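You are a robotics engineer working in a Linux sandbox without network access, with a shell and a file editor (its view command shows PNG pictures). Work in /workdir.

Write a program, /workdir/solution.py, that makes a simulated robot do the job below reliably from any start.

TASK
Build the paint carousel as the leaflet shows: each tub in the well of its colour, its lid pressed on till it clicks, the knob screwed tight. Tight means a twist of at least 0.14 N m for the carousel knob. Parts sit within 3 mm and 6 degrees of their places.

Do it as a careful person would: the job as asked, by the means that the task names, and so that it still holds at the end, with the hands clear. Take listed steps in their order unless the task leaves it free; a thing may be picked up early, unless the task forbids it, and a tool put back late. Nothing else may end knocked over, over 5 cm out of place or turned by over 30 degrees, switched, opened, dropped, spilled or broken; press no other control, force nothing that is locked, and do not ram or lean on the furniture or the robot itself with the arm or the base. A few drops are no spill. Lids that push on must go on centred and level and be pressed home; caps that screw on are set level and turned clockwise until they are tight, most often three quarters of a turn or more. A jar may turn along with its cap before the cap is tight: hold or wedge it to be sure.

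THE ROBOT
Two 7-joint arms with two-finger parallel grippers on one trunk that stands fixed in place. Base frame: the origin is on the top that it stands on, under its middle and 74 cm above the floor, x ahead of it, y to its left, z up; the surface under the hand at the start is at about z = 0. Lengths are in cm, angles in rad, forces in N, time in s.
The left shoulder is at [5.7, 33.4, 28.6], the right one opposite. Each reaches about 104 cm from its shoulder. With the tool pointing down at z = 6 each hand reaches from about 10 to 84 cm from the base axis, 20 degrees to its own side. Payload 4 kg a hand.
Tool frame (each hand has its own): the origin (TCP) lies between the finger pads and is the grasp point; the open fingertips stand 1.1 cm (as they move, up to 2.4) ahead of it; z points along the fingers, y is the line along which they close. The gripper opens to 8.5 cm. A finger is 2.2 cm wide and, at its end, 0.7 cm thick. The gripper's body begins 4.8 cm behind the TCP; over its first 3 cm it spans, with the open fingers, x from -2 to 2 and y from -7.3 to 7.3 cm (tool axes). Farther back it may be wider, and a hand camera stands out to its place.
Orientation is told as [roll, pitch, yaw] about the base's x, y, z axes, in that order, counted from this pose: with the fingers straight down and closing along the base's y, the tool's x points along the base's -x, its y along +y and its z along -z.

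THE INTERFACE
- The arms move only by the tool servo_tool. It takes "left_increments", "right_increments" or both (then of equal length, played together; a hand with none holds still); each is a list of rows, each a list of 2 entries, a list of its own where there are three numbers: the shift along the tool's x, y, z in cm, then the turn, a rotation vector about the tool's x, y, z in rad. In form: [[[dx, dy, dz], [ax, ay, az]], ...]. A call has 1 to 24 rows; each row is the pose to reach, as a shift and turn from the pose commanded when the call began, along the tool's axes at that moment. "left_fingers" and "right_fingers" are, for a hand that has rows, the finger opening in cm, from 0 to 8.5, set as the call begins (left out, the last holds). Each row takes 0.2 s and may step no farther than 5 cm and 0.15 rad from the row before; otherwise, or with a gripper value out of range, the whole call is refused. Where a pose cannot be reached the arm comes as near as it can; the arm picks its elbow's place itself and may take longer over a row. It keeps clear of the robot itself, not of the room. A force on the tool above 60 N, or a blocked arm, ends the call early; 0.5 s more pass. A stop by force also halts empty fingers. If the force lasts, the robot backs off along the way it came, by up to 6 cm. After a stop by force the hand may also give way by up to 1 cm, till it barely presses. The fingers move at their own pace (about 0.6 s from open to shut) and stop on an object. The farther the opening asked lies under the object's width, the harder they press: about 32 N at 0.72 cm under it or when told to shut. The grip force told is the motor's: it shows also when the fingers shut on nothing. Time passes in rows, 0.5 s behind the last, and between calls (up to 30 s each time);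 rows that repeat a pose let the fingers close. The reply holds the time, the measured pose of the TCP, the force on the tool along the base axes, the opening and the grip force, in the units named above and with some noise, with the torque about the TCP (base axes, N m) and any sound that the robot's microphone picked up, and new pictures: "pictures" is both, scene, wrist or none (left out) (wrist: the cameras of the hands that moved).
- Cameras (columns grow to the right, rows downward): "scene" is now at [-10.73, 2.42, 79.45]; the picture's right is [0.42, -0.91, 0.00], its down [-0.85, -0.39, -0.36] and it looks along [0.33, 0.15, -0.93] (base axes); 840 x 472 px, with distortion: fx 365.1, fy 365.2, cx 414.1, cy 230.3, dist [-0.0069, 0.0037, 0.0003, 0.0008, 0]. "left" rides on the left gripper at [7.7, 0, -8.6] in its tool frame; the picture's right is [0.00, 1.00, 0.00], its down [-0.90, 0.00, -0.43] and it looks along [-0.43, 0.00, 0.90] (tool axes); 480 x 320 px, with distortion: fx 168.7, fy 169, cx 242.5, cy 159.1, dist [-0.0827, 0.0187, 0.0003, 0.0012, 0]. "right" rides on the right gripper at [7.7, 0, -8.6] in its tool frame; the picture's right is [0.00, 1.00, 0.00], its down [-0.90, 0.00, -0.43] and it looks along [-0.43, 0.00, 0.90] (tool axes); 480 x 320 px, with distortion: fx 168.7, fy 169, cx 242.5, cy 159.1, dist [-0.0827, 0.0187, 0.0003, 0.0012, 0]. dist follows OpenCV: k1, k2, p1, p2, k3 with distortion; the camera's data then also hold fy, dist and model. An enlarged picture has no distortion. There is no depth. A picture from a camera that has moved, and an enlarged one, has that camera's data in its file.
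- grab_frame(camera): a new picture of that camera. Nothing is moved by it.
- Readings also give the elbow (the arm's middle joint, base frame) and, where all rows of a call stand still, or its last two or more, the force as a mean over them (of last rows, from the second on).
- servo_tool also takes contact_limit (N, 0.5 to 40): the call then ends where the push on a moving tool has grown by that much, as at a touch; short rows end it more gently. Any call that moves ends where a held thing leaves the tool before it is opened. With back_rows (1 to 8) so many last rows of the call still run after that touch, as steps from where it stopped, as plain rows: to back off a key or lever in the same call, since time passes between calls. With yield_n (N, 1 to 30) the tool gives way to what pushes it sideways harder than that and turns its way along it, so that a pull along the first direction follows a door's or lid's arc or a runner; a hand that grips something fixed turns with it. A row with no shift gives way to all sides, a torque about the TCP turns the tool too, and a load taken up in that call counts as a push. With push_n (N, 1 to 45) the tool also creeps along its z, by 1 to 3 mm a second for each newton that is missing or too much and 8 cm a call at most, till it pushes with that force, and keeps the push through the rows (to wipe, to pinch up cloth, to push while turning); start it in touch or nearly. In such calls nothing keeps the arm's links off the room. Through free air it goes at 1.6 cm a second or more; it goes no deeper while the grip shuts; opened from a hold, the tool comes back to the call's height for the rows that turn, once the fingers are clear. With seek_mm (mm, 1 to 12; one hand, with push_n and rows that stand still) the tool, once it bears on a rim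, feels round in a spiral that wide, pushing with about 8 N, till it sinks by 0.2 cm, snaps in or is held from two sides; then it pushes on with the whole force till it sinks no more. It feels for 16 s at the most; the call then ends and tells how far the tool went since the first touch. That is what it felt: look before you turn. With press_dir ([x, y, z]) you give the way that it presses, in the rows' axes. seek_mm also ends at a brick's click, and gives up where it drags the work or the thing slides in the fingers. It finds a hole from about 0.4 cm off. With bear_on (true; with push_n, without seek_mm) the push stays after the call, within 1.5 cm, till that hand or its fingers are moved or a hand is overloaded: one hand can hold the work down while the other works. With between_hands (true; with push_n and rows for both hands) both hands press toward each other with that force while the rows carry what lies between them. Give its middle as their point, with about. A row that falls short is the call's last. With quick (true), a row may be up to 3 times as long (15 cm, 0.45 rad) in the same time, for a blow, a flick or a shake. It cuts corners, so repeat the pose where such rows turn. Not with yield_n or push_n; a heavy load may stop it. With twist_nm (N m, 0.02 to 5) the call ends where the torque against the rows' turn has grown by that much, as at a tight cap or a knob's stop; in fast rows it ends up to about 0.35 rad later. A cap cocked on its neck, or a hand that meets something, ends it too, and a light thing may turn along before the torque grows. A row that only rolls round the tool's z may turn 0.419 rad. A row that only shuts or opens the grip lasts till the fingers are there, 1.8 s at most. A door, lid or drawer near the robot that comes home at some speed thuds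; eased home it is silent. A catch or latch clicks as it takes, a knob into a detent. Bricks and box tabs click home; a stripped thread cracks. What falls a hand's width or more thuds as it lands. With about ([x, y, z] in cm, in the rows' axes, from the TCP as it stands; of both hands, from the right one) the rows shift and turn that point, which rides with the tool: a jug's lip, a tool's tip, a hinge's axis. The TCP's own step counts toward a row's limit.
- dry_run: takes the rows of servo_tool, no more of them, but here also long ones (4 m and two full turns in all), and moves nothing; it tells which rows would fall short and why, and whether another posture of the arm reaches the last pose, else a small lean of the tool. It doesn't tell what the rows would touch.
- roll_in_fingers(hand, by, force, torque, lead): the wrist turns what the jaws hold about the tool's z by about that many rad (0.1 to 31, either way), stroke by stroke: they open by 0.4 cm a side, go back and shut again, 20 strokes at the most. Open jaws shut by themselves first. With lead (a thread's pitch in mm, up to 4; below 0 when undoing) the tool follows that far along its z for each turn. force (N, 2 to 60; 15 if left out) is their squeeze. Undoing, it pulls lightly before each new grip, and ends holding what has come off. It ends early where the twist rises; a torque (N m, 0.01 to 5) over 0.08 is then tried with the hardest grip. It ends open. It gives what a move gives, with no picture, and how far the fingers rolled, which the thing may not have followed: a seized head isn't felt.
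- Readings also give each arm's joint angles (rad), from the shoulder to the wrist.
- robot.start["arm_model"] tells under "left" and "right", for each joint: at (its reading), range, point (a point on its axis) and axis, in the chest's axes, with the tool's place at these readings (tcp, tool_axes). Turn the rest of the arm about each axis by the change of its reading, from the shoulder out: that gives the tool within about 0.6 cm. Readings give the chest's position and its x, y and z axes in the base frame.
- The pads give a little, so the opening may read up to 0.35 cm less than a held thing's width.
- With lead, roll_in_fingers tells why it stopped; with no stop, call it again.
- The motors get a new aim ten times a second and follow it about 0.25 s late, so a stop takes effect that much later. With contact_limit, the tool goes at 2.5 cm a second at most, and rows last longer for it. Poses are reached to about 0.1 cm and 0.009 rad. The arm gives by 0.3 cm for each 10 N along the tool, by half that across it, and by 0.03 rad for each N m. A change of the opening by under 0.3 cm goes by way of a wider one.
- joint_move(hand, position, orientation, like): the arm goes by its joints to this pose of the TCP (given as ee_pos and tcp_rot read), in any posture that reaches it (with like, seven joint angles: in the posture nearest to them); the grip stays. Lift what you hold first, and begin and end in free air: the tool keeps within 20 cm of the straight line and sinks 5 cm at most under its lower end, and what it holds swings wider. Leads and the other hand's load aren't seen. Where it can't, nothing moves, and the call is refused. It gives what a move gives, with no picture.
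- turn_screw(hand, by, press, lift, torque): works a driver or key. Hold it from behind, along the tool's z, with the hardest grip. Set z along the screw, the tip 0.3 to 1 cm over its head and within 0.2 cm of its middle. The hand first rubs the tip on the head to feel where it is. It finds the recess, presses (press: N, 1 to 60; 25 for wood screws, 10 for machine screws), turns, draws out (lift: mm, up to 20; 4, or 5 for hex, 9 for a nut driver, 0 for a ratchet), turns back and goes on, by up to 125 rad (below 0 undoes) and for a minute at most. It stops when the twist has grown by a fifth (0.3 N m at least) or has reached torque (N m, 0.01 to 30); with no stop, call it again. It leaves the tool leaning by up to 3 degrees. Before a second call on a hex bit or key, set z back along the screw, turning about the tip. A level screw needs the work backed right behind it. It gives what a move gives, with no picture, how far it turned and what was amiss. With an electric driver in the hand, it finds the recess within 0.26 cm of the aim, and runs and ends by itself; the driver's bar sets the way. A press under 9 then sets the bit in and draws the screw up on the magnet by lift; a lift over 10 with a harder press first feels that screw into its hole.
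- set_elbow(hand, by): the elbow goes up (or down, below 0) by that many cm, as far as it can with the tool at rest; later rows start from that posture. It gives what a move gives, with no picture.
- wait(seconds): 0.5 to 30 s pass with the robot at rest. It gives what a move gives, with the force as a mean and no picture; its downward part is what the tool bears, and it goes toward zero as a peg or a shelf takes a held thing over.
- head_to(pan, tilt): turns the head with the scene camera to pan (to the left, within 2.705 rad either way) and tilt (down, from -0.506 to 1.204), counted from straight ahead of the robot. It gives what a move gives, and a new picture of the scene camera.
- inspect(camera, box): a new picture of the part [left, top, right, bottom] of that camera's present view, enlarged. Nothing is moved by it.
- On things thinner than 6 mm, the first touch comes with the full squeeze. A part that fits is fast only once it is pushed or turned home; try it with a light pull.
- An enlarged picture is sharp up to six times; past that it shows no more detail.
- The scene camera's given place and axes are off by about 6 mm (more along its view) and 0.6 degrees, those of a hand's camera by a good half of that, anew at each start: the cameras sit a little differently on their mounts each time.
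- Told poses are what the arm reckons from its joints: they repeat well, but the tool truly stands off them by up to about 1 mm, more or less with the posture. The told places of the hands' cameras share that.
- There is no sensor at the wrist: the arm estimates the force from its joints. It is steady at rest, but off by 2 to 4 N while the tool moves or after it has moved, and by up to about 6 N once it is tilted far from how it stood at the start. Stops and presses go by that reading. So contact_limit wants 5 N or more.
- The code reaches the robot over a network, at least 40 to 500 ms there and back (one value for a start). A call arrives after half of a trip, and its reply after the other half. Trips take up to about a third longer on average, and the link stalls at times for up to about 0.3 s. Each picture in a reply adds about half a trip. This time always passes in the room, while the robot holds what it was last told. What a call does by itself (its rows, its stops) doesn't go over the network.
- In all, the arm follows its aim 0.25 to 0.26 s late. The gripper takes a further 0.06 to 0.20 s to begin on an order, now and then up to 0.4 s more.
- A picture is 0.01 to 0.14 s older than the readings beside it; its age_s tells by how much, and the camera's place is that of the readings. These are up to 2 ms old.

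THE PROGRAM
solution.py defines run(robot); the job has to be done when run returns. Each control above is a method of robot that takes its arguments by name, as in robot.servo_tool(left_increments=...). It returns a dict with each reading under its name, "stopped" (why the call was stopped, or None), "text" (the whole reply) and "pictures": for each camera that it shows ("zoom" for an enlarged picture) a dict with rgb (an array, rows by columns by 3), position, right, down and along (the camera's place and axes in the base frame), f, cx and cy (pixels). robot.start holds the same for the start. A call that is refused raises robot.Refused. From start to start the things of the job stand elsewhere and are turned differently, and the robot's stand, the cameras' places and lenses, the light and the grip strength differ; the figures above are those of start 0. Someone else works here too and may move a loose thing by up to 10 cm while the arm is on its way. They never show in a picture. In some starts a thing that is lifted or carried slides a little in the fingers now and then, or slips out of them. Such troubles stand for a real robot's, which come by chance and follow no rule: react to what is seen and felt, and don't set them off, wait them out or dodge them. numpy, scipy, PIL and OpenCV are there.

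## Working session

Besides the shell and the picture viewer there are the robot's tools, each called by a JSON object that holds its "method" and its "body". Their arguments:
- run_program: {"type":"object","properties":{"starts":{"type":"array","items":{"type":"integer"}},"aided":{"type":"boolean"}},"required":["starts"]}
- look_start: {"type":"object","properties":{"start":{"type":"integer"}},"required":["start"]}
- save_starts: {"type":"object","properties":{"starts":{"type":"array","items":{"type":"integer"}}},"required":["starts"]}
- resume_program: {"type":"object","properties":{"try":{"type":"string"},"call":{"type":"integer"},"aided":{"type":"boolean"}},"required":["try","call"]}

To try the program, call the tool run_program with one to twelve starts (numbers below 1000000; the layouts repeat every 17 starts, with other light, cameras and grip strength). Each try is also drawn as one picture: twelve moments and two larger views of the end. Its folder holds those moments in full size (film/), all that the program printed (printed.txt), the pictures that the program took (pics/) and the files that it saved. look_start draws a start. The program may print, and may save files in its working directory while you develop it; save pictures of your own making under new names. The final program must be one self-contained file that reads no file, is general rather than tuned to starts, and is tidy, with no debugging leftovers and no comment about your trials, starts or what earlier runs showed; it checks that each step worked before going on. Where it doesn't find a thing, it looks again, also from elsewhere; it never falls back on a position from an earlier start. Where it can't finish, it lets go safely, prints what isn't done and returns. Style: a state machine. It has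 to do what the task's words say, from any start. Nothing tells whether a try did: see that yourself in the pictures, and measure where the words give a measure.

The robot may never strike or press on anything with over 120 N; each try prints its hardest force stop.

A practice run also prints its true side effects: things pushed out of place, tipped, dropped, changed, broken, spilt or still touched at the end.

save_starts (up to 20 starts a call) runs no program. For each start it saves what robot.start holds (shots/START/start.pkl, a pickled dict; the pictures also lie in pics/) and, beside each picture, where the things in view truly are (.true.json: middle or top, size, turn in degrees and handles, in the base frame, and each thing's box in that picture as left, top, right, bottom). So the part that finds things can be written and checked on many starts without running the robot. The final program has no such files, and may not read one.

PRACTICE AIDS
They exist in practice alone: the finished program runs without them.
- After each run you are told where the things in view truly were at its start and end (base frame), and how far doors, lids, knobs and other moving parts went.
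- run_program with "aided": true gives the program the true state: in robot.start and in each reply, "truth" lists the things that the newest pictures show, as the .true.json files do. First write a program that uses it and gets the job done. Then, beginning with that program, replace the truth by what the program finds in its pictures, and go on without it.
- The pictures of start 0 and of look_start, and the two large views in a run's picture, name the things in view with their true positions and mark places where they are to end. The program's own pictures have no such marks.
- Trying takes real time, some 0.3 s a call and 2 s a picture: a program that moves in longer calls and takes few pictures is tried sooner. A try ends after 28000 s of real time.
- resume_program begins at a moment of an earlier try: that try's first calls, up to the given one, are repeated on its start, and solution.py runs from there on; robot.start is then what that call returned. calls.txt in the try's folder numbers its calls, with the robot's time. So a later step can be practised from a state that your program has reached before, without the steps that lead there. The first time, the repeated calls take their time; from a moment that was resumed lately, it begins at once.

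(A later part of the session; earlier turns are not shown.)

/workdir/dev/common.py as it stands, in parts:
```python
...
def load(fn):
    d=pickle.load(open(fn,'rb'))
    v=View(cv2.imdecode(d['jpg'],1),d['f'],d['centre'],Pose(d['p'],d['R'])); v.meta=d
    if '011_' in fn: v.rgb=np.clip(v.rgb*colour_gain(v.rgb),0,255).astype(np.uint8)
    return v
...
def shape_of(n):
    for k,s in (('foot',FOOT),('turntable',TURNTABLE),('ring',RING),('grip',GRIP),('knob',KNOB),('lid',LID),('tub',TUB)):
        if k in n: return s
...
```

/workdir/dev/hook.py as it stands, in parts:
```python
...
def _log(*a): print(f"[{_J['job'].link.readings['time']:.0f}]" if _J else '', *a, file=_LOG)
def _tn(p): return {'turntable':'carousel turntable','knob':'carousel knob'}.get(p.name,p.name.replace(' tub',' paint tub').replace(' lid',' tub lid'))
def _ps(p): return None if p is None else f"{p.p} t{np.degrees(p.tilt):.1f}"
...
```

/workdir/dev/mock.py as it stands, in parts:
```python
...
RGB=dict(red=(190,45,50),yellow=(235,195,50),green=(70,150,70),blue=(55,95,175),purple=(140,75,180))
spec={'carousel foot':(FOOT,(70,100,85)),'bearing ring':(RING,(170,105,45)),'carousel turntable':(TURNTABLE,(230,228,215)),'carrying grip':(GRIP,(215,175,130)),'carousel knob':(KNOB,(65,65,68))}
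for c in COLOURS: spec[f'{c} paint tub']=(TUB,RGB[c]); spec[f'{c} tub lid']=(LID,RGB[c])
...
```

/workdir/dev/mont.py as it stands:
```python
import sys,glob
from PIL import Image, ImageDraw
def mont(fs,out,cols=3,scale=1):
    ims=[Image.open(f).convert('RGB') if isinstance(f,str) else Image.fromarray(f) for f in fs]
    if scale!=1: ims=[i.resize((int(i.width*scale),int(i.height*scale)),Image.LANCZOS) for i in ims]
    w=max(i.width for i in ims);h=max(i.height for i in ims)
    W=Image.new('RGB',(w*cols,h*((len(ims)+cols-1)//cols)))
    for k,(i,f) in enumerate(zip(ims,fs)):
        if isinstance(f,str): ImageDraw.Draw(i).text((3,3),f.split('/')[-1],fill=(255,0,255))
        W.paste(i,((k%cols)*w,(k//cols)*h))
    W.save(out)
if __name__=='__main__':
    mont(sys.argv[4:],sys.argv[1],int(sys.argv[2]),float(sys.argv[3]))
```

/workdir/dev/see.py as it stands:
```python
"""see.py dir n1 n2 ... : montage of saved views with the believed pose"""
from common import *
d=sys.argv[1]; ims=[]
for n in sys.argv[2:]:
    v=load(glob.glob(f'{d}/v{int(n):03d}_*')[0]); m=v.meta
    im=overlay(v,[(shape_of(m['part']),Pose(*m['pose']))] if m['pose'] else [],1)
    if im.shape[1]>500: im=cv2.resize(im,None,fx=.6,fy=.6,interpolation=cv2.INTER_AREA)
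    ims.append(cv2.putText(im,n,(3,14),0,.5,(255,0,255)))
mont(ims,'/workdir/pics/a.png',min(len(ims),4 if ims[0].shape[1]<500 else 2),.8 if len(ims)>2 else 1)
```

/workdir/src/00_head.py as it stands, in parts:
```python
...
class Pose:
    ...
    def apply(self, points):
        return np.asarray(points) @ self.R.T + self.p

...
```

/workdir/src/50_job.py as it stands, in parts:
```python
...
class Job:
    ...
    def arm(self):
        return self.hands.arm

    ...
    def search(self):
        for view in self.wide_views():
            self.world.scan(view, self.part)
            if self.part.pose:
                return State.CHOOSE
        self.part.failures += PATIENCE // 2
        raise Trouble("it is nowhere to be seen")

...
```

```bash
cd /workdir; grep -A42 -m1 "APPROACH red tub" runs/018_start21/log.txt | cut -c1-190; echo; echo ==== 27; cut -c1-190 runs/018_start27/log.txt | sed -n '16,200p' | grep -v RECOVER
```

```text
[126] APPROACH red tub [42.95 12.89  1.93] t89.6
[129]     at left [42.85 12.95 11.88] [-0.    0.01 -1.05] q [ 0.5  0.5  0.   1.9 -0.   0.8 -2.6]
[129]     fit v19 red tub 14.6 [43.15 12.83  1.57] t90.6 true ([43.3, 12.9, 1.6], 90, -3.0)
[129]     fit v19 red lid -2.4 [43.16 13.31  1.28] t156.6 true ([16.3, -10.9, 0.6], 0, -26.0)
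[129] GRASP red tub 
[133]     at left [43.33 16.31  8.81] [-0.    1.04 -1.62] q [ 1.   1.1  0.2  1.4  0.5  1.5 -2.6]
[141]     hold v22 [ 0.25 -0.03  1.66] t30.7 mis [0. 0. 0.] true [ 0.08 -0.02  1.62]
[141]     took [ 0.   -0.    1.67] t30.4 3.12 17.3
[143]     supports [0.53, 0.54, 0.71, 0.6, 0.28, 0.23]
[143] SET_DOWN red tub 
[143]     hold v23 [-1.05 -0.11  1.11] t11.8 mis [ 0.25  0.   -0.01] true [-1.97 -0.38  3.88]
[143]   !!! TROUBLE set_down red tub no clear way leads there [43.05 11.51  5.25]
[143] RECOVER red tub 
[145]       call servo {} stopped in row 1 (left hand): the held thing left the tool;   [43.05, 11.53, 5.24] F [-0.2, -0.5, -1.8] T [0.15, -0.11, 0.03] 
[145] APPROACH red tub [42.96 11.98  2.35] t108.1
[148]     at left [42.92 11.94 12.32] [ 0.   -0.   -1.57] q [ 0.4  0.5 -0.1  1.8  0.1  0.8 -2.2]
[148]     fit v24 red tub 6.8 [42.61 14.15  2.56] t25.2 true ([42.8, 13.9, 1.6], 90, 1.0)
[148]     fit v24 red lid -1.8 [42.53 12.4   0.45] t153.5 true ([16.3, -10.9, 0.6], 0, -26.0)
[148] GRASP red tub 
[154]     at left [42.85 10.8  11.82] [ 0.01  0.44 -1.53] q [ 0.8  0.7  0.   1.6  0.3  1.2 -2.5]
[156]   !!! TROUBLE grasp red tub it has moved [42.71 11.89  7.53]
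[156]     supports [0.11, 0.13, 0.12]
[156] RECOVER red tub 
[159] APPROACH red tub [42.64 13.61  2.54] t0.0
[177]     at right [42.51 13.62 12.57] [ 0.   -0.01  2.1 ] q [ 0.7  0.9 -0.3  1.2  0.3  1.1 -2.1]
[177]     fit v27 red tub 13.8 [42.73 14.03  1.67] t89.9 true ([42.8, 13.9, 1.6], 90, 1.0)
[177]     fit v27 red lid -2.0 [42.64 13.62  0.92] t155.6 true ([16.3, -10.9, 0.6], 0, -26.0)
[177] GRASP red tub 
[189]   !!! TROUBLE grasp red tub no clear way leads there [ 23.23 -57.57  40.56]
[189] RECOVER red tub 
[189] APPROACH red tub [42.73 14.03  1.67] t89.9
[198]     at right [42.74 13.98 11.99] [-0.   -0.    2.09] q [ 0.7  0.9 -0.4  1.2  0.3  1.1 -2.1]
[198]     fit v28 red tub 13.7 [42.76 14.    1.66] t90.0 true ([42.8, 13.9, 1.6], 90, 1.0)
[198] GRASP red tub 
[218]     at right [42.48 17.63  8.81] [ 0.    1.05 -1.54] q [ 0.6  0.9  0.1  1.9 -1.9  1.   2.7]
[226]     hold v31 [-0.05  0.11  1.5 ] t30.4 mis [0. 0. 0.] true [-0.06  0.08  1.4 ]
[226]     took [-0.07 -0.    1.59] t30.2 3.16 17.1
[228]     supports [0.5, 0.51, 0.76, 0.66, 0.29, 0.31]
[228] SET_DOWN red tub 
[228]     hold v32 [-0.07  0.11  1.58] t30.4 mis [ 0.01  0.   -0.08] true [-0.13  0.02  1.48]
[228]   !!! TROUBLE set_down red tub no clear way leads there [42.81 12.58  5.25]
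[228] RECOVER red tub 
[233] SET_DOWN red tub 

==== 27
[77]     scan v10 missing ['bearing ring', 'knob']
[77]     supports [0.71]
[77] SEARCH bearing ring 
[103]     scan v11 missing ['knob']
[103] SEARCH knob 
[113]     scan v12 missing []
[113] APPROACH bearing ring [44.65 38.9   4.29] t85.7
[123]     at left [44.64 38.98 14.26] [ 0.   0.  -2.1] q [-0.4  0.4 -0.4  1.9  0.2  0.8 -1.1]
[123]     fit v13 bearing ring 6.0 [45.66 39.15  1.47] t3.6 true ([13.1, 44.3, 0.6], 0, -166.0)
[123]     fit v13 carrying grip 0.2 [45.94 40.43  4.93] t20.2 true ([19.0, 15.4, 1.8], 0, -122.0)
[123]     fit v13 yellow tub 3.3 [46.   40.37  5.05] t23.3 true ([31.4, 5.0, 1.9], 0, -12.0)
[123] GRASP bearing ring 
[133]   !!! TROUBLE grasp bearing ring no clear way leads there [23.2  57.53 40.57]
[133] APPROACH bearing ring [45.66 39.15  1.47] t3.6
[138]     at left [45.66 39.15 11.64] [ 0.    0.01 -2.1 ] q [-0.3  0.5 -0.2  1.9  0.2  0.7 -1.1]
[138]     fit v14 bearing ring 6.9 [45.74 39.3   1.87] t0.2 true ([13.1, 44.3, 0.6], 0, -166.0)
[138]     fit v14 carrying grip -0.1 [45.95 40.13  3.75] t23.8 true ([19.0, 15.4, 1.8], 0, -122.0)
[138]     fit v14 knob 0.6 [46.   39.62  3.55] t21.2 true ([22.2, 32.8, 1.5], 27, -138.0)
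[138]     fit v14 yellow tub 4.4 [46.17 40.42  4.99] t24.2 true ([31.4, 5.0, 1.9], 0, -12.0)
[138]     fit v14 yellow lid -1.5 [46.06 39.73  3.51] t159.2 true ([30.6, -16.9, 1.5], 0, -69.0)
[138] GRASP bearing ring 
[148]   !!! TROUBLE grasp bearing ring no clear way leads there [23.13 57.55 40.58]
[148] APPROACH bearing ring [45.74 39.3   1.87] t0.2
[153]     at left [45.74 39.24 12.03] [ 0.   -0.01 -2.1 ] q [-0.3  0.5 -0.3  1.9  0.2  0.8 -1. ]
[153]     fit v15 bearing ring 7.5 [45.72 39.3   1.87] t0.1 true ([13.1, 44.3, 0.6], 0, -166.0)
[153]     fit v15 carrying grip -0.1 [45.91 40.11  3.67] t23.9 true ([19.0, 15.4, 1.8], 0, -122.0)
[153]     fit v15 yellow tub 1.6 [46.26 40.31  4.63] t21.3 true ([31.4, 5.0, 1.9], 0, -12.0)
[153]     fit v15 yellow lid -1.7 [46.04 39.78  3.59] t158.5 true ([30.6, -16.9, 1.5], 0, -69.0)
[153] GRASP bearing ring 
[163]   !!! TROUBLE grasp bearing ring no clear way leads there [23.17 57.52 40.61]
[163] APPROACH bearing ring [45.72 39.3   1.87] t0.1
[167]     at left [45.72 39.3  11.86] [ 0.  -0.  -2.1] q [-0.3  0.5 -0.2  1.9  0.2  0.7 -1. ]
[167]     fit v16 bearing ring 7.8 [45.92 39.76  3.25] t4.3 true ([13.1, 44.3, 0.6], 0, -166.0)
[167]     fit v16 carrying grip 6.8 [46.25 40.55  5.01] t22.3 true ([19.0, 15.4, 1.8], 0, -122.0)
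[167]     fit v16 yellow tub 4.4 [46.15 40.48  4.98] t24.9 true ([31.4, 5.0, 1.9], 0, -12.0)
[167]     fit v16 yellow lid 0.4 [45.98 39.89  3.64] t159.6 true ([30.6, -16.9, 1.5], 0, -69.0)
[167] GRASP bearing ring 
[175]     at left [39.36 42.68 12.22] [-0.01  0.08  2.71] q [-0.9  0.4 -0.7  2.1  0.4  0.6  0.3]
[183]   !!! TROUBLE grasp bearing ring the fingers did not get it [45.56 39.18  4.93]
[183]     supports [0.23, 0.27, 0.32]
[185] APPROACH bearing ring [45.79 39.21  2.99] t8.5
[186]     at left [45.79 39.18 12.97] [0.   0.   2.62] q [-0.6  0.6 -0.7  1.9  0.5  0.8  0.2]
[186]     fit v19 bearing ring 8.0 [45.53 40.27  1.36] t39.4 true ([13.1, 44.3, 0.6], 0, -166.0)
[186]     fit v19 carrying grip -0.1 [46.96 39.55  4.12] t22.2 true ([19.0, 15.4, 1.8], 0, -122.0)
[186]     fit v19 yellow tub 2.8 [47.08 39.09  4.99] t17.2 true ([31.4, 5.0, 1.9], 0, -12.0)
[186]     fit v19 yellow lid 0.1 [46.49 39.63  3.7 ] t159.8 true ([30.6, -16.9, 1.5], 0, -69.0)
[186] GRASP bearing ring 
[194]   !!! TROUBLE grasp bearing ring no clear way leads there [23.14 57.52 40.61]
[194] APPROACH bearing ring [45.53 40.27  1.36] t39.4
[199]     at left [45.43 40.25 11.33] [-0.  -0.  -2.1] q [-0.4  0.5 -0.3  1.9  0.2  0.7 -1.1]
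[199]     fit v20 bearing ring 7.7 [45.92 39.88  1.76] t0.1 true ([13.1, 44.3, 0.6], 0, -166.0)
[199]     fit v20 carrying grip 4.9 [46.37 41.08  4.67] t22.8 true ([19.0, 15.4, 1.8], 0, -122.0)
[199]     fit v20 knob -1.2 [46.16 40.14  3.19] t23.9 true ([22.2, 32.8, 1.5], 27, -138.0)
[199]     fit v20 yellow tub 5.8 [46.41 41.31  5.01] t20.9 true ([31.4, 5.0, 1.9], 0, -12.0)
[199]     fit v20 yellow lid -0.3 [46.23 40.43  3.5 ] t159.7 true ([30.6, -16.9, 1.5], 0, -69.0)
[199] GRASP bearing ring 
[209]   !!! TROUBLE grasp bearing ring no clear way leads there [23.21 57.53 40.51]
[209] APPROACH bearing ring [45.92 39.88  1.76] t0.1
[213]     at left [45.93 39.86 11.83] [ 0.   0.  -2.1] q [-0.4  0.5 -0.3  1.9  0.2  0.7 -1. ]
[213]     fit v21 bearing ring 6.9 [45.96 39.91  1.85] t0.6 true ([13.1, 44.3, 0.6], 0, -166.0)
[213]     fit v21 carrying grip 1.5 [46.08 40.64  3.42] t23.6 true ([19.0, 15.4, 1.8], 0, -122.0)
[213]     fit v21 yellow tub 4.2 [46.41 41.03  4.99] t24.3 true ([31.4, 5.0, 1.9], 0, -12.0)
[213]     fit v21 yellow lid -1.9 [46.3  40.35  3.52] t159.2 true ([30.6, -16.9, 1.5], 0, -69.0)
[213] GRASP bearing ring 
[222]   !!! TROUBLE grasp bearing ring no clear way leads there [23.23 57.6  40.55]
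[222] APPROACH bearing ring [45.96 39.91  1.85] t0.6
[226]     at left [46.06 39.75 11.9 ] [ 0.   -0.   -2.09] q [-0.3  0.5 -0.2  1.9  0.1  0.7 -1. ]
[226]     fit v22 bearing ring 7.5 [45.93 39.87  1.77] t0.7 true ([13.1, 44.3, 0.6], 0, -166.0)
[226]     fit v22 carrying grip 0.5 [46.14 40.69  3.6 ] t24.2 true ([19.0, 15.4, 1.8], 0, -122.0)
[226]     fit v22 yellow tub 4.0 [46.4  41.04  5.  ] t24.7 true ([31.4, 5.0, 1.9], 0, -12.0)
[226]     fit v22 yellow lid -1.3 [46.28 40.35  3.51] t159.1 true ([30.6, -16.9, 1.5], 0, -69.0)
[226] GRASP bearing ring 
[235]   !!! TROUBLE grasp bearing ring no clear way leads there [23.21 57.55 40.57]
[235] APPROACH bearing ring [45.93 39.87  1.77] t0.7
[239]     at left [45.81 39.78 11.84] [ 0.  -0.  -2.1] q [-0.2  0.5 -0.1  1.9  0.   0.7 -0.9]
[239]     fit v23 bearing ring 6.9 [45.99 39.92  1.84] t0.7 true ([13.1, 44.3, 0.6], 0, -166.0)
[239]     fit v23 carrying grip 1.6 [46.2  40.73  3.72] t23.9 true ([19.0, 15.4, 1.8], 0, -122.0)
[239]     fit v23 yellow tub 2.7 [46.47 40.93  4.61] t21.9 true ([31.4, 5.0, 1.9], 0, -12.0)
[239]     fit v23 yellow lid -2.1 [46.31 40.36  3.5 ] t159.5 true ([30.6, -16.9, 1.5], 0, -69.0)
[239] GRASP bearing ring 
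[250]   !!! TROUBLE grasp bearing ring no clear way leads there [23.21 57.58 40.54]
[250] APPROACH bearing ring [45.99 39.92  1.84] t0.7
[250]       dry right hand would fall short: row 15, 16, 17, 18, 19 (row 15: joint 6, 7 at its end (1 is at the shoulder); short by 0.3 cm and 0.157 rad; another posture of the
[261]     at right [45.2  36.18 11.17] [ 0.   -0.4   1.31] q [ 1.   1.1 -0.   0.7 -0.1  0.9 -2.8]
[261]     fit v24 bearing ring 3.4 [46.17 39.86  2.62] t17.1 true ([13.1, 44.3, 0.6], 0, -166.0)
[261]     fit v24 carrying grip -0.5 [45.11 36.42  3.7 ] t4.0 true ([19.0, 15.4, 1.8], 0, -122.0)
[261]     fit v24 yellow tub 0.6 [45.25 37.02  3.79] t179.7 true ([31.4, 5.0, 1.9], 0, -12.0)
[261]     fit v24 yellow lid 7.7 [45.67 38.88  3.3 ] t177.7 true ([30.6, -16.9, 1.5], 0, -69.0)
[261]   !!! TROUBLE approach bearing ring it is not where it seemed to be [45.2  36.18 11.17]
[261] SEARCH bearing ring 
[281]     at left [44.26 34.59 20.01] [ 0.    0.   -2.09] q [-0.3  0.3 -0.4  1.9  0.1  1.  -1.1]
[281]     scan v25 missing []
[281] APPROACH bearing ring [12.89 44.16  0.45] t0.9
[303]     at right [16.26 40.49  9.41] [-0.   -0.52  2.36] q [ 1.1  1.1 -0.3  0.9 -0.2  0.9 -1.9]
[303]     fit v26 bearing ring 26.0 [13.08 44.33  0.48] t0.1 true ([13.1, 44.3, 0.6], 0, -166.0)
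[303]     fit v26 carrying grip -2.0 [16.29 40.93  2.72] t2.2 true ([19.0, 15.4, 1.8], 0, -122.0)
[303] GRASP bearing ring 
[318]     at left [13.9  45.92  9.29] [ 0.   -0.52 -2.07] q [-1.   0.5  0.1  2.3 -0.1  0.9  0. ]
[325]     hold v29 [ 0.81 -0.11  2.06] t150.2 mis [0. 0. 0.] true [0.79 0.01 1.94]
[325]     took [0.59 0.   2.17] t150.2 3.32 23.1
[327]     supports [0.81, 0.82, 0.83, 0.79, 0.27, 0.17]
[327] SET_DOWN bearing ring 
[327]     hold v30 [ 0.6  -0.11  2.16] t150.1 mis [ 0.22 -0.   -0.11] true [ 0.79 -0.02  2.02]
[333]     at left [18.07 -0.28  4.82] [ 0.   -0.53 -2.32] q [ 0.4  0.7 -0.5  2.3 -0.8  0.3 -0.8]
[337]       call servo {'contact_limit': 7} stopped in row 17 (left hand): the force on the tool changed  [18.2, -0.34, 2.66] F [-0.2, -0.5, 1.2] T [-0.03, -0.05, 0.24] 
[340] APPROACH bearing ring [17.75 -0.68  0.49] t0.1
[355]     at right [17.58 -0.58 10.43] [0.   0.   2.09] q [ 0.8  0.5 -0.5  2.1  0.4  0.6 -2.6]
[355]     fit v31 bearing ring 21.8 [17.98 -0.55  0.53] t0.7 true ([18.0, -0.6, 0.6], 0, -179.0)
[355]     fit v31 carrying grip 2.9 [18.35 -1.75  3.87] t24.2 true ([19.0, 15.4, 1.8], 0, -122.0)
[355] GRASP bearing ring 
[359]     at right [13.46  5.57  9.61] [ 0.01 -0.    2.22] q [ 1.   0.6 -0.5  2.   0.4  0.7 -2.7]
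[366]     hold v34 [0.02 0.06 1.92] t179.9 mis [0. 0. 0.] true [-0.01 -0.05  1.89]
[366]     took [-0.01  0.    1.95] t179.9 3.37 24.7
[368]     supports [0.65, 0.66, 0.76, 0.7, 0.26, 0.36]
[368] CARRY bearing ring 
[372]       call servo {} stopped in row 11 (right hand): the held thing left the tool  [33.97, 20.71, 15.78] F [1.2, -0.1, -1.5] T [0.1, 0.08, 0.0] 
[372]   !!! TROUBLE carry bearing ring it left the fingers [33.97 20.71 15.78]
[373] APPROACH bearing ring [33.92 20.63  1.  ] t0.2
[375]     at right [33.87 20.66 10.96] [0.01 0.   2.1 ] q [ 0.9  0.9 -0.5  1.1  0.4  1.2 -2.4]
[375]   !!! TROUBLE approach bearing ring it is not where it seemed to be [33.87 20.66 10.96]
[378] REVIEW bearing ring 
[378] FINISH knob 
```

```bash
cd /workdir; python dev/see.py runs/018_start27 13 15 26 29; cp pics/a.png pics/b.png;  python dev/see.py runs/018_start21 19 21 22 23 24 27 31 32; grep -v "supports\|  fit .* lid\|RECOVER" runs/018_start24/log.txt | cut -c1-190 | sed -n '14,75p'
```

```text
[58] CHART bearing ring 
[71]     scan v10 missing []
[71] APPROACH bearing ring [16.11 34.11  0.51] t0.6
[101]     at right [17.07 33.76 10.56] [-0.   -0.12  2.88] q [ 1.2  1.1 -0.4  0.7  0.2  1.3 -1.7]
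[101]     fit v11 bearing ring 25.3 [16.08 33.96  0.48] t0.4 true ([15.9, 33.9, 0.6], 0, 53.0)
[101] GRASP bearing ring 
[104]     at right [16.9  33.67  9.56] [-0.   -0.26  2.8 ] q [ 1.1  1.1 -0.5  0.8  0.2  1.2 -1.7]
[110]     hold v14 [0.28 0.09 2.08] t165.3 mis [0. 0. 0.] true [0.19 0.02 1.99]
[110]     took [ 0.37 -0.    2.11] t165.2 3.33 32.2
[112] SET_DOWN bearing ring 
[112]     hold v15 [0.36 0.09 2.12] t165.3 mis [-0.08  0.   -0.03] true [0.2  0.   2.04]
[117]     at right [27.82 -7.82  4.62] [ 0.   -0.25  2.54] q [ 0.3  0.7 -0.5  2.2  0.1  0.5 -1.4]
[120]       call servo {'contact_limit': 7} stopped in row 11 (right hand): the force on the tool change  [27.84, -7.76, 3.45] F [0.7, -0.1, 1.3] T [0.05, 0.14, 0.1] 
[123] APPROACH bearing ring [27.63 -7.73  1.31] t0.1
[124]     at right [27.63 -7.75 11.39] [-0.01 -0.01  2.62] q [ 0.5  0.4 -0.4  2.2  0.2  0.6 -1.6]
[124]     fit v16 bearing ring 26.7 [27.74 -7.6   1.4 ] t0.2 true ([27.6, -7.6, 1.5], 0, 38.0)
[124] GRASP bearing ring 
[128]     at right [20.68 -4.5  10.15] [0.   0.01 2.73] q [ 0.8  0.4 -0.4  2.2  0.3  0.6 -1.8]
[134]     hold v19 [0.   0.09 1.92] t179.7 mis [0. 0. 0.] true [-0.13 -0.02  1.8 ]
[134]     took [ 0.05 -0.    1.92] t179.8 3.39 34.6
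[136] CARRY bearing ring 
[139]     at right [33.99 18.2  15.86] [0.   0.   2.73] q [ 0.9  0.8 -0.4  1.2  0.3  1.2 -1.7]
[139]     locate v20 1 [41.18 15.02  0.  ]
[141]     hold v22 [0.05 0.09 1.92] t179.7 mis [-0.05  0.   -0.  ] true [-0.06  0.01  1.87]
[141] MOUNT bearing ring [41.18 15.03  2.35]
[146]       call servo {'contact_limit': 7} stopped in row 11 (right hand): the force on the tool change  [41.13, 15.17, 13.28] F [0.7, -0.4, 1.1] T [-0.07, 0.21, 0.08] 
[149]       call servo {'contact_limit': 7} stopped in row 9 (right hand): the force on the tool changed  [41.15, 15.14, 13.28] F [0.2, -0.8, 0.1] T [0.08, 0.2, 0.19] 
[154]       call servo {'contact_limit': 7} stopped in row 16 (right hand): the force on the tool change  [41.16, 15.03, 12.46] F [0.4, -1.1, 0.7] T [0.14, 0.3, 0.14] 
[157]       call servo {'contact_limit': 7} stopped in row 7 (right hand): the force on the tool changed  [41.16, 15.16, 12.52] F [-2.9, -3.4, 0.5] T [-0.04, 0.14, -0.06] 
[160]       call servo {'contact_limit': 7} stopped in row 10 (right hand): the force on the tool change  [41.13, 15.1, 12.51] F [0.4, -1.0, -1.2] T [0.17, 0.28, 0.12] 
[164]       call servo {'contact_limit': 7} stopped in row 9 (right hand): the force on the tool changed  [41.15, 15.12, 12.53] F [0.0, -1.8, -0.2] T [0.22, 0.12, 0.04] 
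[166]       call servo {'contact_limit': 7} stopped in row 7 (right hand): the force on the tool changed  [41.14, 15.14, 12.59] F [-0.2, -2.7, -1.5] T [0.04, 0.19, 0.02] 
[170]       call servo {'contact_limit': 7} stopped in row 11 (right hand): the force on the tool change  [41.09, 15.13, 12.51] F [-0.1, -0.4, 1.1] T [0.08, 0.19, -0.01] 
[173]       call servo {'contact_limit': 7} stopped in row 6 (right hand): the force on the tool changed  [41.21, 15.1, 12.69] F [-2.0, -3.9, 0.1] T [-0.1, 0.23, -0.09] 
[176]       call servo {'contact_limit': 7} stopped in row 11 (right hand): the force on the tool change  [41.14, 15.16, 12.52] F [0.0, -3.5, -0.2] T [0.18, 0.21, 0.06] 
[179]       call servo {'contact_limit': 7} stopped in row 9 (right hand): the force on the tool changed  [41.13, 15.14, 12.51] F [0.2, -1.3, 0.7] T [0.18, 0.22, 0.03] 
[182]       call servo {'contact_limit': 7} stopped in row 6 (right hand): the force on the tool changed  [41.18, 15.15, 12.81] F [-0.7, -4.2, -0.4] T [0.21, 0.31, 0.16] 
[184]       call servo {'contact_limit': 7} stopped in row 5 (right hand): the force on the tool changed  [41.11, 15.19, 13.28] F [0.1, -0.2, -0.6] T [0.05, 0.08, -0.06] 
[188]       call servo {'contact_limit': 7} stopped in row 9 (right hand): the force on the tool changed  [41.27, 15.1, 13.29] F [0.3, -0.9, 0.9] T [0.17, 0.19, 0.09] 
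[191]       call servo {'contact_limit': 7} stopped in row 8 (right hand): the force on the tool changed  [41.06, 15.27, 13.36] F [-0.4, -1.7, 0.7] T [0.28, -0.04, 0.07] 
[196]       call servo {'contact_limit': 7} stopped in row 19 (right hand): the force on the tool change  [41.11, 14.98, 12.33] F [0.4, 0.5, -0.3] T [0.02, 0.24, 0.0] 
[196]   !!! TROUBLE mount bearing ring it does not go in [41.11 14.98 12.33]
[198] CARRY bearing ring 
[199]     at right [34.12 18.14 15.87] [-0.    0.    2.73] q [ 0.9  0.8 -0.3  1.2  0.2  1.2 -1.6]
[199]     locate v23 1 [41.17 15.07  0.  ]
[201]     hold v25 [0.05 0.09 1.92] t179.7 mis [-0.05  0.   -0.  ] true [-0.03  0.01  1.92]
[201] MOUNT bearing ring [41.19 15.07  2.35]
[206]       call servo {'contact_limit': 7} stopped in row 11 (right hand): the force on the tool change  [41.17, 15.18, 13.27] F [0.7, -0.8, 1.5] T [0.06, 0.27, 0.11] 
[209]       call servo {'contact_limit': 7} stopped in row 9 (right hand): the force on the tool changed  [41.15, 15.19, 13.26] F [0.4, -0.8, 1.8] T [0.0, 0.07, 0.16] 
[214]       call servo {'contact_limit': 7} stopped in row 18 (right hand): the force on the tool change  [41.13, 15.09, 12.44] F [0.6, -0.5, 0.8] T [0.17, -0.01, 0.03] 
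[217]       call servo {'contact_limit': 7} stopped in row 6 (right hand): the force on the tool changed  [41.22, 15.11, 12.66] F [-1.1, -4.0, -2.2] T [0.41, -0.06, 0.08] 
[220]       call servo {'contact_limit': 7} stopped in row 11 (right hand): the force on the tool change  [41.17, 15.16, 12.52] F [0.4, -1.2, -0.5] T [0.07, 0.18, -0.03] 
[224]       call servo {'contact_limit': 7} stopped in row 9 (right hand): the force on the tool changed  [41.21, 15.13, 12.52] F [-0.6, -1.0, 0.8] T [0.1, 0.18, -0.11] 
[227]       call servo {'contact_limit': 7} stopped in row 9 (right hand): the force on the tool changed  [41.15, 15.17, 12.53] F [-1.2, -3.6, 0.3] T [0.19, 0.03, -0.16] 
[230]       call servo {'contact_limit': 7} stopped in row 10 (right hand): the force on the tool change  [41.17, 15.16, 12.52] F [0.1, -0.8, 0.4] T [0.08, 0.06, 0.0] 
[234]       call servo {'contact_limit': 7} stopped in row 9 (right hand): the force on the tool changed  [41.17, 15.19, 12.53] F [-2.3, -4.0, -0.2] T [0.17, 0.11, -0.04] 
[237]       call servo {'contact_limit': 7} stopped in row 8 (right hand): the force on the tool changed  [41.17, 15.17, 12.52] F [-1.5, -3.1, 1.2] T [0.09, 0.02, 0.0] 
[240]       call servo {'contact_limit': 7} stopped in row 9 (right hand): the force on the tool changed  [41.18, 15.15, 12.52] F [-0.3, -0.8, 0.0] T [0.09, 0.06, 0.03] 
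[243]       call servo {'contact_limit': 7} stopped in row 8 (right hand): the force on the tool changed  [41.2, 15.17, 12.53] F [-1.1, -2.0, 0.0] T [-0.13, 0.1, 0.05] 
[246]       call servo {'contact_limit': 7} stopped in row 9 (right hand): the force on the tool changed  [41.14, 15.17, 12.52] F [-0.7, -0.9, 0.5] T [-0.02, 0.16, 0.12] 
[250]       call servo {'contact_limit': 7} stopped in row 9 (right hand): the force on the tool changed  [41.24, 15.16, 12.48] F [-0.8, -0.7, -0.2] T [0.06, 0.14, 0.17] 
[253]       call servo {'contact_limit': 7} stopped in row 9 (right hand): the force on the tool changed  [41.15, 15.19, 12.51] F [-0.1, -3.5, 0.3] T [0.24, 0.25, 0.2] 
```

View /workdir/pics/b.png

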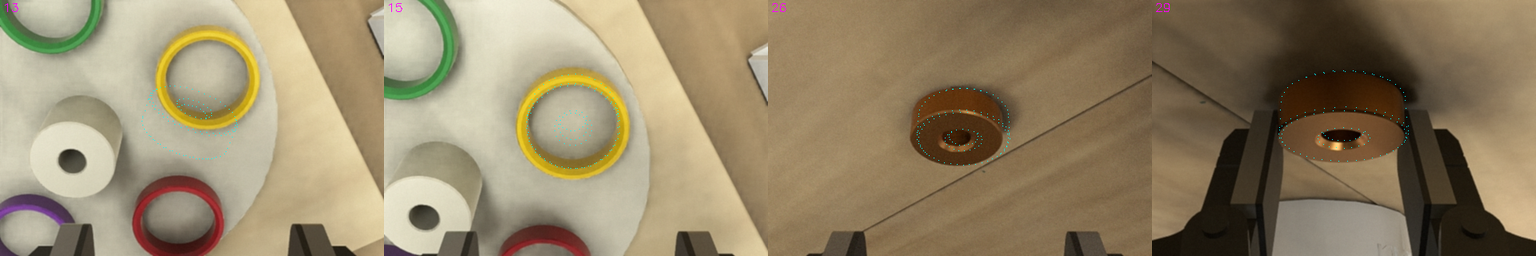

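View /workdir/pics/a.png

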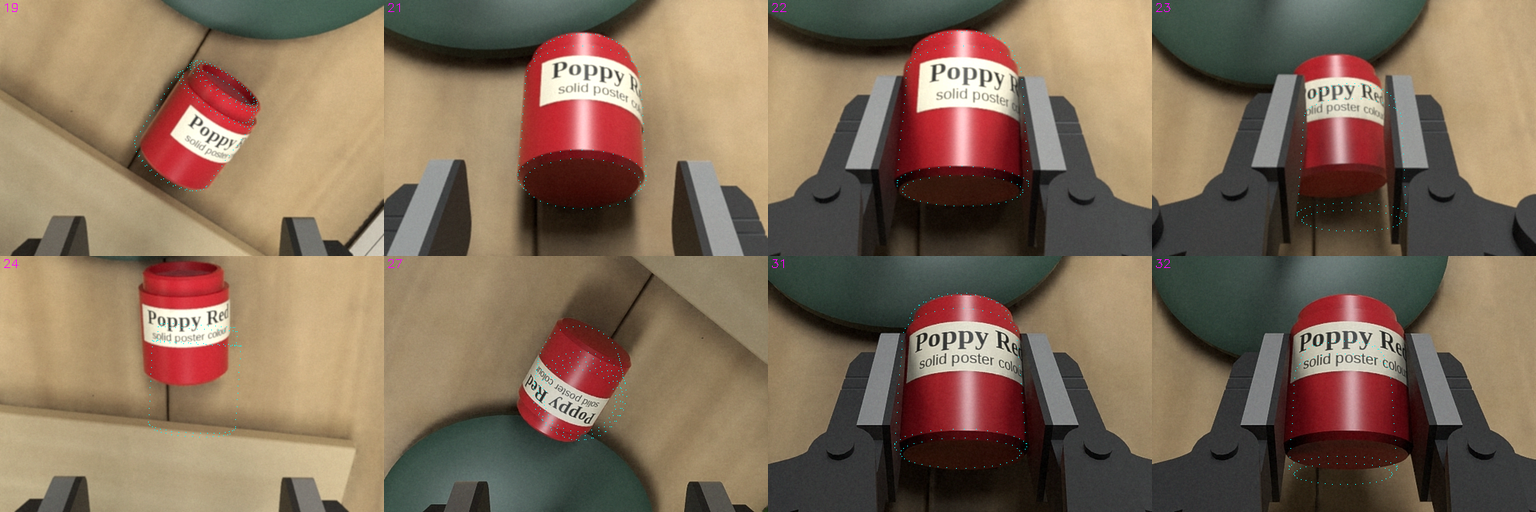

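```bash
cd /workdir; cat > dev/aim.py <<'E'
from common import *
import re
np.set_printoptions(precision=2,suppress=True,linewidth=200)
def tn(n): return {'turntable':'carousel turntable','knob':'carousel knob'}.get(n,n.replace(' tub',' paint tub').replace(' lid',' tub lid'))
vec=lambda s: np.array(s.split(),float)
for d in sorted(glob.glob(f'runs/{sys.argv[1]}_*')):
    L=open(d+'/log.txt').read().split('\n'); R={}; stops=[]
    for i,l in enumerate(L):
        if m:=re.search(r' at (\w+) ',l): arm=m[1]
        if m:=re.search(r'hold v(\d+) \[(.*?)\].*mis \[(.*?)\]',l): n,h,mis=int(m[1]),vec(m[2]),vec(m[3])
        if m:=re.search(r'MOUNT (.*) \[(.*)\]',l):
            name,aim=m[1],vec(m[2]); M=pickle.load(open(glob.glob(f'{d}/v{n:03d}_*')[0],'rb')); T=M['truth']; tool=Pose(*M['tool'])
            k=0
            while 'call' in L[i+1+k]: k+=1
            stops.append(name[-4:].strip()+arm[0].upper()+str(k))
            if 'tub' in name or not T: continue
            tt=np.array(T[tn(name.replace('lid','tub')) if 'lid' in name else 'carousel foot'][0],float)
            e=(np.array(T[tn(name)][0])-tt)-(tool.apply(h)-aim); e[2]=0
            R.setdefault((arm,'lid' in name),[]).append(np.r_[(e@tool.R)[:2],h[1],mis[0]])
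    print(d,' '.join(stops))
    for k,v in sorted(R.items()): print('   ',k,len(v),'err xy, hold y, mis x',np.mean(v,0),'sd',np.std(v,0))
E
python dev/aim.py 018
```

```text
runs/018_start18 ringL0 ableL0 gripR7 knobR0 tubL0 tubL0 tubL0 tubL0 tubL0 lidL0 lidL0 lidR1 lidR1 lidR0
    ('left', False) 2 err xy, hold y, mis x [ 0.01 -0.07 -0.06  0.12] sd [0.02 0.   0.   0.04]
    ('left', True) 2 err xy, hold y, mis x [ 0.02 -0.06 -0.06  0.24] sd [0.05 0.01 0.   0.03]
    ('right', False) 2 err xy, hold y, mis x [-0.   -0.01  0.03 -0.04] sd [0.05 0.05 0.   0.01]
    ('right', True) 3 err xy, hold y, mis x [-0.05 -0.09  0.03 -0.06] sd [0.03 0.03 0.   0.04]
runs/018_start19 ringL0 ableL5 gripL17 knobL0 tubL0 tubL0 tubL0 tubL0 tubR0 lidL0 lidL0 lidR0 lidR0 lidR0
    ('left', False) 4 err xy, hold y, mis x [-0.05 -0.09  0.06 -0.18] sd [0.07 0.1  0.   0.07]
    ('left', True) 2 err xy, hold y, mis x [-0.06 -0.15  0.06 -0.21] sd [0.01 0.03 0.   0.01]
    ('right', True) 3 err xy, hold y, mis x [-0.04  0.06 -0.04 -0.08] sd [0.03 0.03 0.   0.05]
runs/018_start21 ringL0
    ('left', False) 1 err xy, hold y, mis x [ 0.07 -0.19 -0.01  0.18] sd [0. 0. 0. 0.]
runs/018_start24 ringR16 ringR15 ableL1 gripR16 gripR15 knobL0 tubL0 tubL0 tubL0 tubL0 tubL0 lidL0 lidL0 lidL0 lidL1 lidL0
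    ('left', False) 2 err xy, hold y, mis x [ 0.05 -0.2   0.05  0.18] sd [0.02 0.03 0.   0.08]
    ('left', True) 5 err xy, hold y, mis x [ 0.01 -0.09  0.05  0.05] sd [0.05 0.08 0.   0.02]
    ('right', False) 4 err xy, hold y, mis x [ 0.07 -0.17  0.09 -0.02] sd [0.09 0.02 0.   0.03]
runs/018_start25 ringR0 ableR0 gripR0
    ('right', False) 3 err xy, hold y, mis x [ 0.02  0.08 -0.04 -0.13] sd [0.   0.04 0.   0.03]
runs/018_start27 
runs/018_start28 ringR0 ableR0 gripR0 knobR0 tubR0 tubR0 tubR0 tubR0 tubR0 lidR0 lidR0 lidR0 lidR0 lidR0
    ('right', False) 4 err xy, hold y, mis x [ 0.02  0.05 -0.08 -0.09] sd [0.03 0.05 0.   0.05]
    ('right', True) 5 err xy, hold y, mis x [-0.02  0.03 -0.08 -0.03] sd [0.04 0.05 0.   0.03]
runs/018_start3 ringR0 ableR2 gripR0 knobL0 tubL0 tubL0 tubL0 tubL0 tubR0 lidL0 lidL1 lidR0 lidR0 lidR0
    ('left', False) 1 err xy, hold y, mis x [-0.09  0.24 -0.08 -0.25] sd [0. 0. 0. 0.]
    ('left', True) 2 err xy, hold y, mis x [ 0.06  0.17 -0.08 -0.12] sd [0.03 0.01 0.   0.05]
    ('right', False) 3 err xy, hold y, mis x [-0.06  0.09 -0.07  0.15] sd [0.02 0.01 0.   0.01]
    ('right', True) 3 err xy, hold y, mis x [-0.01  0.14 -0.07  0.07] sd [0.08 0.06 0.   0.06]
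```

```bash
cd /workdir; ls; wc -l src/*; cat mk.sh; cat /tmp/ed.py; cat src/00_head.py src/10_shapes.py
```

```text
__pycache__
dev
mk.sh
pics
runs
shots
show_truth.py
solution.py
src
start0
   89 src/00_head.py
   85 src/10_shapes.py
  182 src/20_vision.py
  184 src/30_find.py
  140 src/35_world.py
  299 src/40_robot.py
  595 src/50_job.py
 1574 total
#!/bin/bash
cd /workdir; cat src/*.py > solution.py; [ "$1" = final ] || cat dev/hook.py $1 >> solution.py; python -m py_compile solution.py && wc -l solution.py
import sys
def sub(fn, a, b):
    s=open('/workdir/src/'+fn).read()
    assert s.count(a)==1, (fn, s.count(a), a[:60])
    open('/workdir/src/'+fn,'w').write(s.replace(a,b))
def between(fn, a, b, new):
    s=open('/workdir/src/'+fn).read()
    assert s.count(a)==1, (fn, s.count(a), a)
    i=s.index(a); j=s.index(b,i+1)
    open('/workdir/src/'+fn,'w').write(s[:i]+new+s[j:])
"""Builds the paint carousel: ring, turntable, grip and knob on the post, tubs in the wells, lids on the tubs.

Every part is a solid of revolution, so one edge fitter measures them all: on the table, between the
fingers and on the carousel. A state machine takes the parts in the leaflet's order, and checks each
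step by sight, touch or sound before it goes on.
"""
import contextlib
import itertools
from dataclasses import dataclass, field
from enum import Enum
from functools import cached_property

import cv2
import numpy as np
from scipy import ndimage
from scipy.spatial import ConvexHull, QhullError, cKDTree
from scipy.spatial.distance import cdist
from scipy.spatial.transform import Rotation

UP = np.array([0.0, 0.0, 1.0])
COLOURS = ("red", "yellow", "green", "blue", "purple")  # the wells, counter-clockwise from above


# ---------------------------------------------------------------- geometry

def norm(v):
    return np.linalg.norm(v, axis=-1)


def unit(v):
    return v / np.maximum(norm(v), 1e-9)[..., None]


def wrap(angle):
    return (angle + np.pi) % (2 * np.pi) - np.pi


def heading(angle):
    return np.stack([np.cos(angle), np.sin(angle), np.zeros_like(angle)], -1)


def bearing(v):
    return np.arctan2(v[..., 1], v[..., 0])


def turn(vector):
    return Rotation.from_rotvec(vector).as_matrix()


def swing(a, b):
    """The smallest rotation that takes direction a to direction b."""
    cross = np.cross(a, b)
    about = unit(cross) if norm(cross) > 1e-7 else np.array([1.0, 0.0, 0.0])
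    return turn(about * np.arctan2(norm(cross), a @ b))


@dataclass(frozen=True)
class Pose:
    p: np.ndarray = field(default_factory=lambda: np.zeros(3))
    R: np.ndarray = field(default_factory=lambda: np.eye(3))

    def __mul__(self, other):
        return Pose(self.apply(other.p), self.R @ other.R)

    def apply(self, points):
        return np.asarray(points) @ self.R.T + self.p

    def inverse(self):
        return Pose(-self.p @ self.R, self.R.T)

    def moved(self, shift):
        return Pose(self.p + shift, self.R)

    def aligned(self, axis):
        return Pose(self.p, swing(self.axis, unit(axis)) @ self.R)

    def settled(self):
        """Upright, upside down or lying, whichever is nearest."""
        return self.aligned(self.axis * (UP if abs(self.axis[2]) > 0.7 else 1 - UP))

    @property
    def axis(self):
        return self.R[:, 2]

    @property
    def tilt(self):
        return np.arccos(np.clip(self.R[2, 2], -1, 1))


# ---------------------------------------------------------------- the parts' shapes

class Shape:
    """Solids of revolution side by side. An outline is a closed list of (radius, height above the
    bottom); the shape's origin is its middle."""

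    def __init__(self, outline, *satellites, step=0.25):
        self.radius, self.height = np.max(outline, 0)
        self.half = self.height / 2
        self.step = step
        faces, points, tangents = [], [], []
        for corners, at in [(outline, np.zeros(3)), *satellites]:
            corners = np.array(corners, float) - [0, self.half]
            sides = np.roll(corners, -1, 0) - corners
            for (r, z), side, before in zip(corners, sides, np.roll(sides, 1, 0)):
                if r > 0 or side[0] > 0:
                    faces.append([at[0], at[1], r, z, *side])
                if r > 0 and unit(side) @ unit(before) < 0.9:
                    a = np.linspace(0, 2 * np.pi, max(20, int(2 * np.pi * r / step)), endpoint=False)
                    points.append(at + r * heading(a) + z * UP)
                    tangents.append(heading(a + np.pi / 2))
        self.faces = np.array(faces)
        self.creases, self.tangents = np.vstack(points), np.vstack(tangents)

    def hides(self, points, eye):
        """Which points the solid hides from the eye, all in its own frame."""
        x, y, r, z, dr, dz = self.faces.T
        ray = unit(eye - points)
        rise = np.where(abs(ray[:, 2:]) < 1e-4, 1e-4, ray[:, 2:])
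        t0, dt = (z - points[:, 2:]) / rise, dz / rise
        x0, y0 = points[:, :1] - x + t0 * ray[:, :1], points[:, 1:2] - y + t0 * ray[:, 1:2]
        dx, dy = dt * ray[:, :1], dt * ray[:, 1:2]
        a, b, c = dx**2 + dy**2 - dr**2 + 1e-12, x0 * dx + y0 * dy - r * dr, x0**2 + y0**2 - r**2
        root = b * b - a * c
        hidden = np.zeros(len(points), bool)
        for sign in (-1, 1):
            s = (sign * np.sqrt(np.maximum(root, 0)) - b) / a
            hidden |= ((root > 0) & (s >= 0) & (s <= 1) & (t0 + s * dt > 0.01)).any(1)
        return hidden

    def edges(self, eye):
        """Points and tangents of the creases and wall silhouettes that the eye sees."""
        points, tangents = [self.creases], [self.tangents]
        for x, y, r, z, dr, dz in self.faces:
            way = eye[:2] - [x, y]
            if dr == 0 and dz > 0.4 and norm(way) > r:
                heights = np.arange(z + self.step / 4, z + dz, self.step)[:, None] * UP
                for sign in (-1, 1):
                    side = heading(bearing(way) + sign * np.arccos(r / norm(way)))
                    points.append([x, y, 0] + (r + 0.002) * side + heights)
                    tangents.append(np.tile(UP, (len(heights), 1)))
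        points, tangents = np.vstack(points), np.vstack(tangents)
        seen = ~self.hides(points, eye)
        return points[seen], tangents[seen]

    def drop(self, pose):
        """How far the lowest point lies under the middle."""
        return self.half * abs(np.cos(pose.tilt)) + self.radius * np.sin(pose.tilt)


def sleeve(radius, height):
    return Shape([(0.68, 0), (radius - 0.06, 0), (radius, 0.06), (radius, height - 0.06), (radius - 0.06, height),
                  (0.68, height), (0.53, height - 0.16), (0.53, 0.16)])


WELL_PLACES = 5.83 * heading(np.arange(5) * 2 * np.pi / 5)
WELL_OUTLINE = np.array([(1.68, 0), (2.04, 0), (2.04, 0.94), (1.9, 0.94), (1.68, 0.77)])
WELL_FLOOR = 0.79
WELL = Shape(WELL_OUTLINE)
SHOULDER = 10.05  # where the post narrows to its threaded stud
STUD_OUTLINE = np.array([(0.49, 0), (0.39, 0.1), (0.39, 0.88), (0.305, 0.97), (0, 0.97)])
STUD = Shape([(0, 0), *STUD_OUTLINE], step=0.08)
FOOT = Shape([(0, 0), (6.5, 0), (6.5, 0.74), (4, 1.35), (0.49, 1.8), *(STUD_OUTLINE + [0, SHOULDER])])
FOOT_STEPS = ((6.5, 0.8), (5.3, 1.05), (4, 1.35), (2.3, 1.6), (0.5, FOOT.height))
PITCH = 0.125
TURNTABLE = Shape([(0.52, 0), (8.3, 0), (8.3, WELL_FLOOR), (1.62, WELL_FLOOR), (1.62, 3.6), (0.52, 3.6)],
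                  *[(WELL_OUTLINE + [0, WELL_FLOOR], place) for place in WELL_PLACES], step=0.4)
RING = sleeve(1.7, 1.1)
GRIP = sleeve(1.2, 3.6)
KNOB = Shape([(0, 1), (0.44, 1), (0.44, 0), (1.587, 0), (1.587, 1.375), (1.197, 1.8), (0, 1.8)])
TUB = Shape([(0, 0), (1.45, 0), (1.6, 0.15), (1.6, 3.17), (1.43, 3.2), (1.43, 3.68), (1.345, 3.8), (1.2, 3.8),
             (1.2, 3.52), (0, 3.52)])
LID = Shape([(0, 0.62), (1.45, 0.62), (1.45, 0.12), (1.59, 0), (1.737, 0), (1.737, 0.96), (1.65, 1.1), (0, 1.1)])
```

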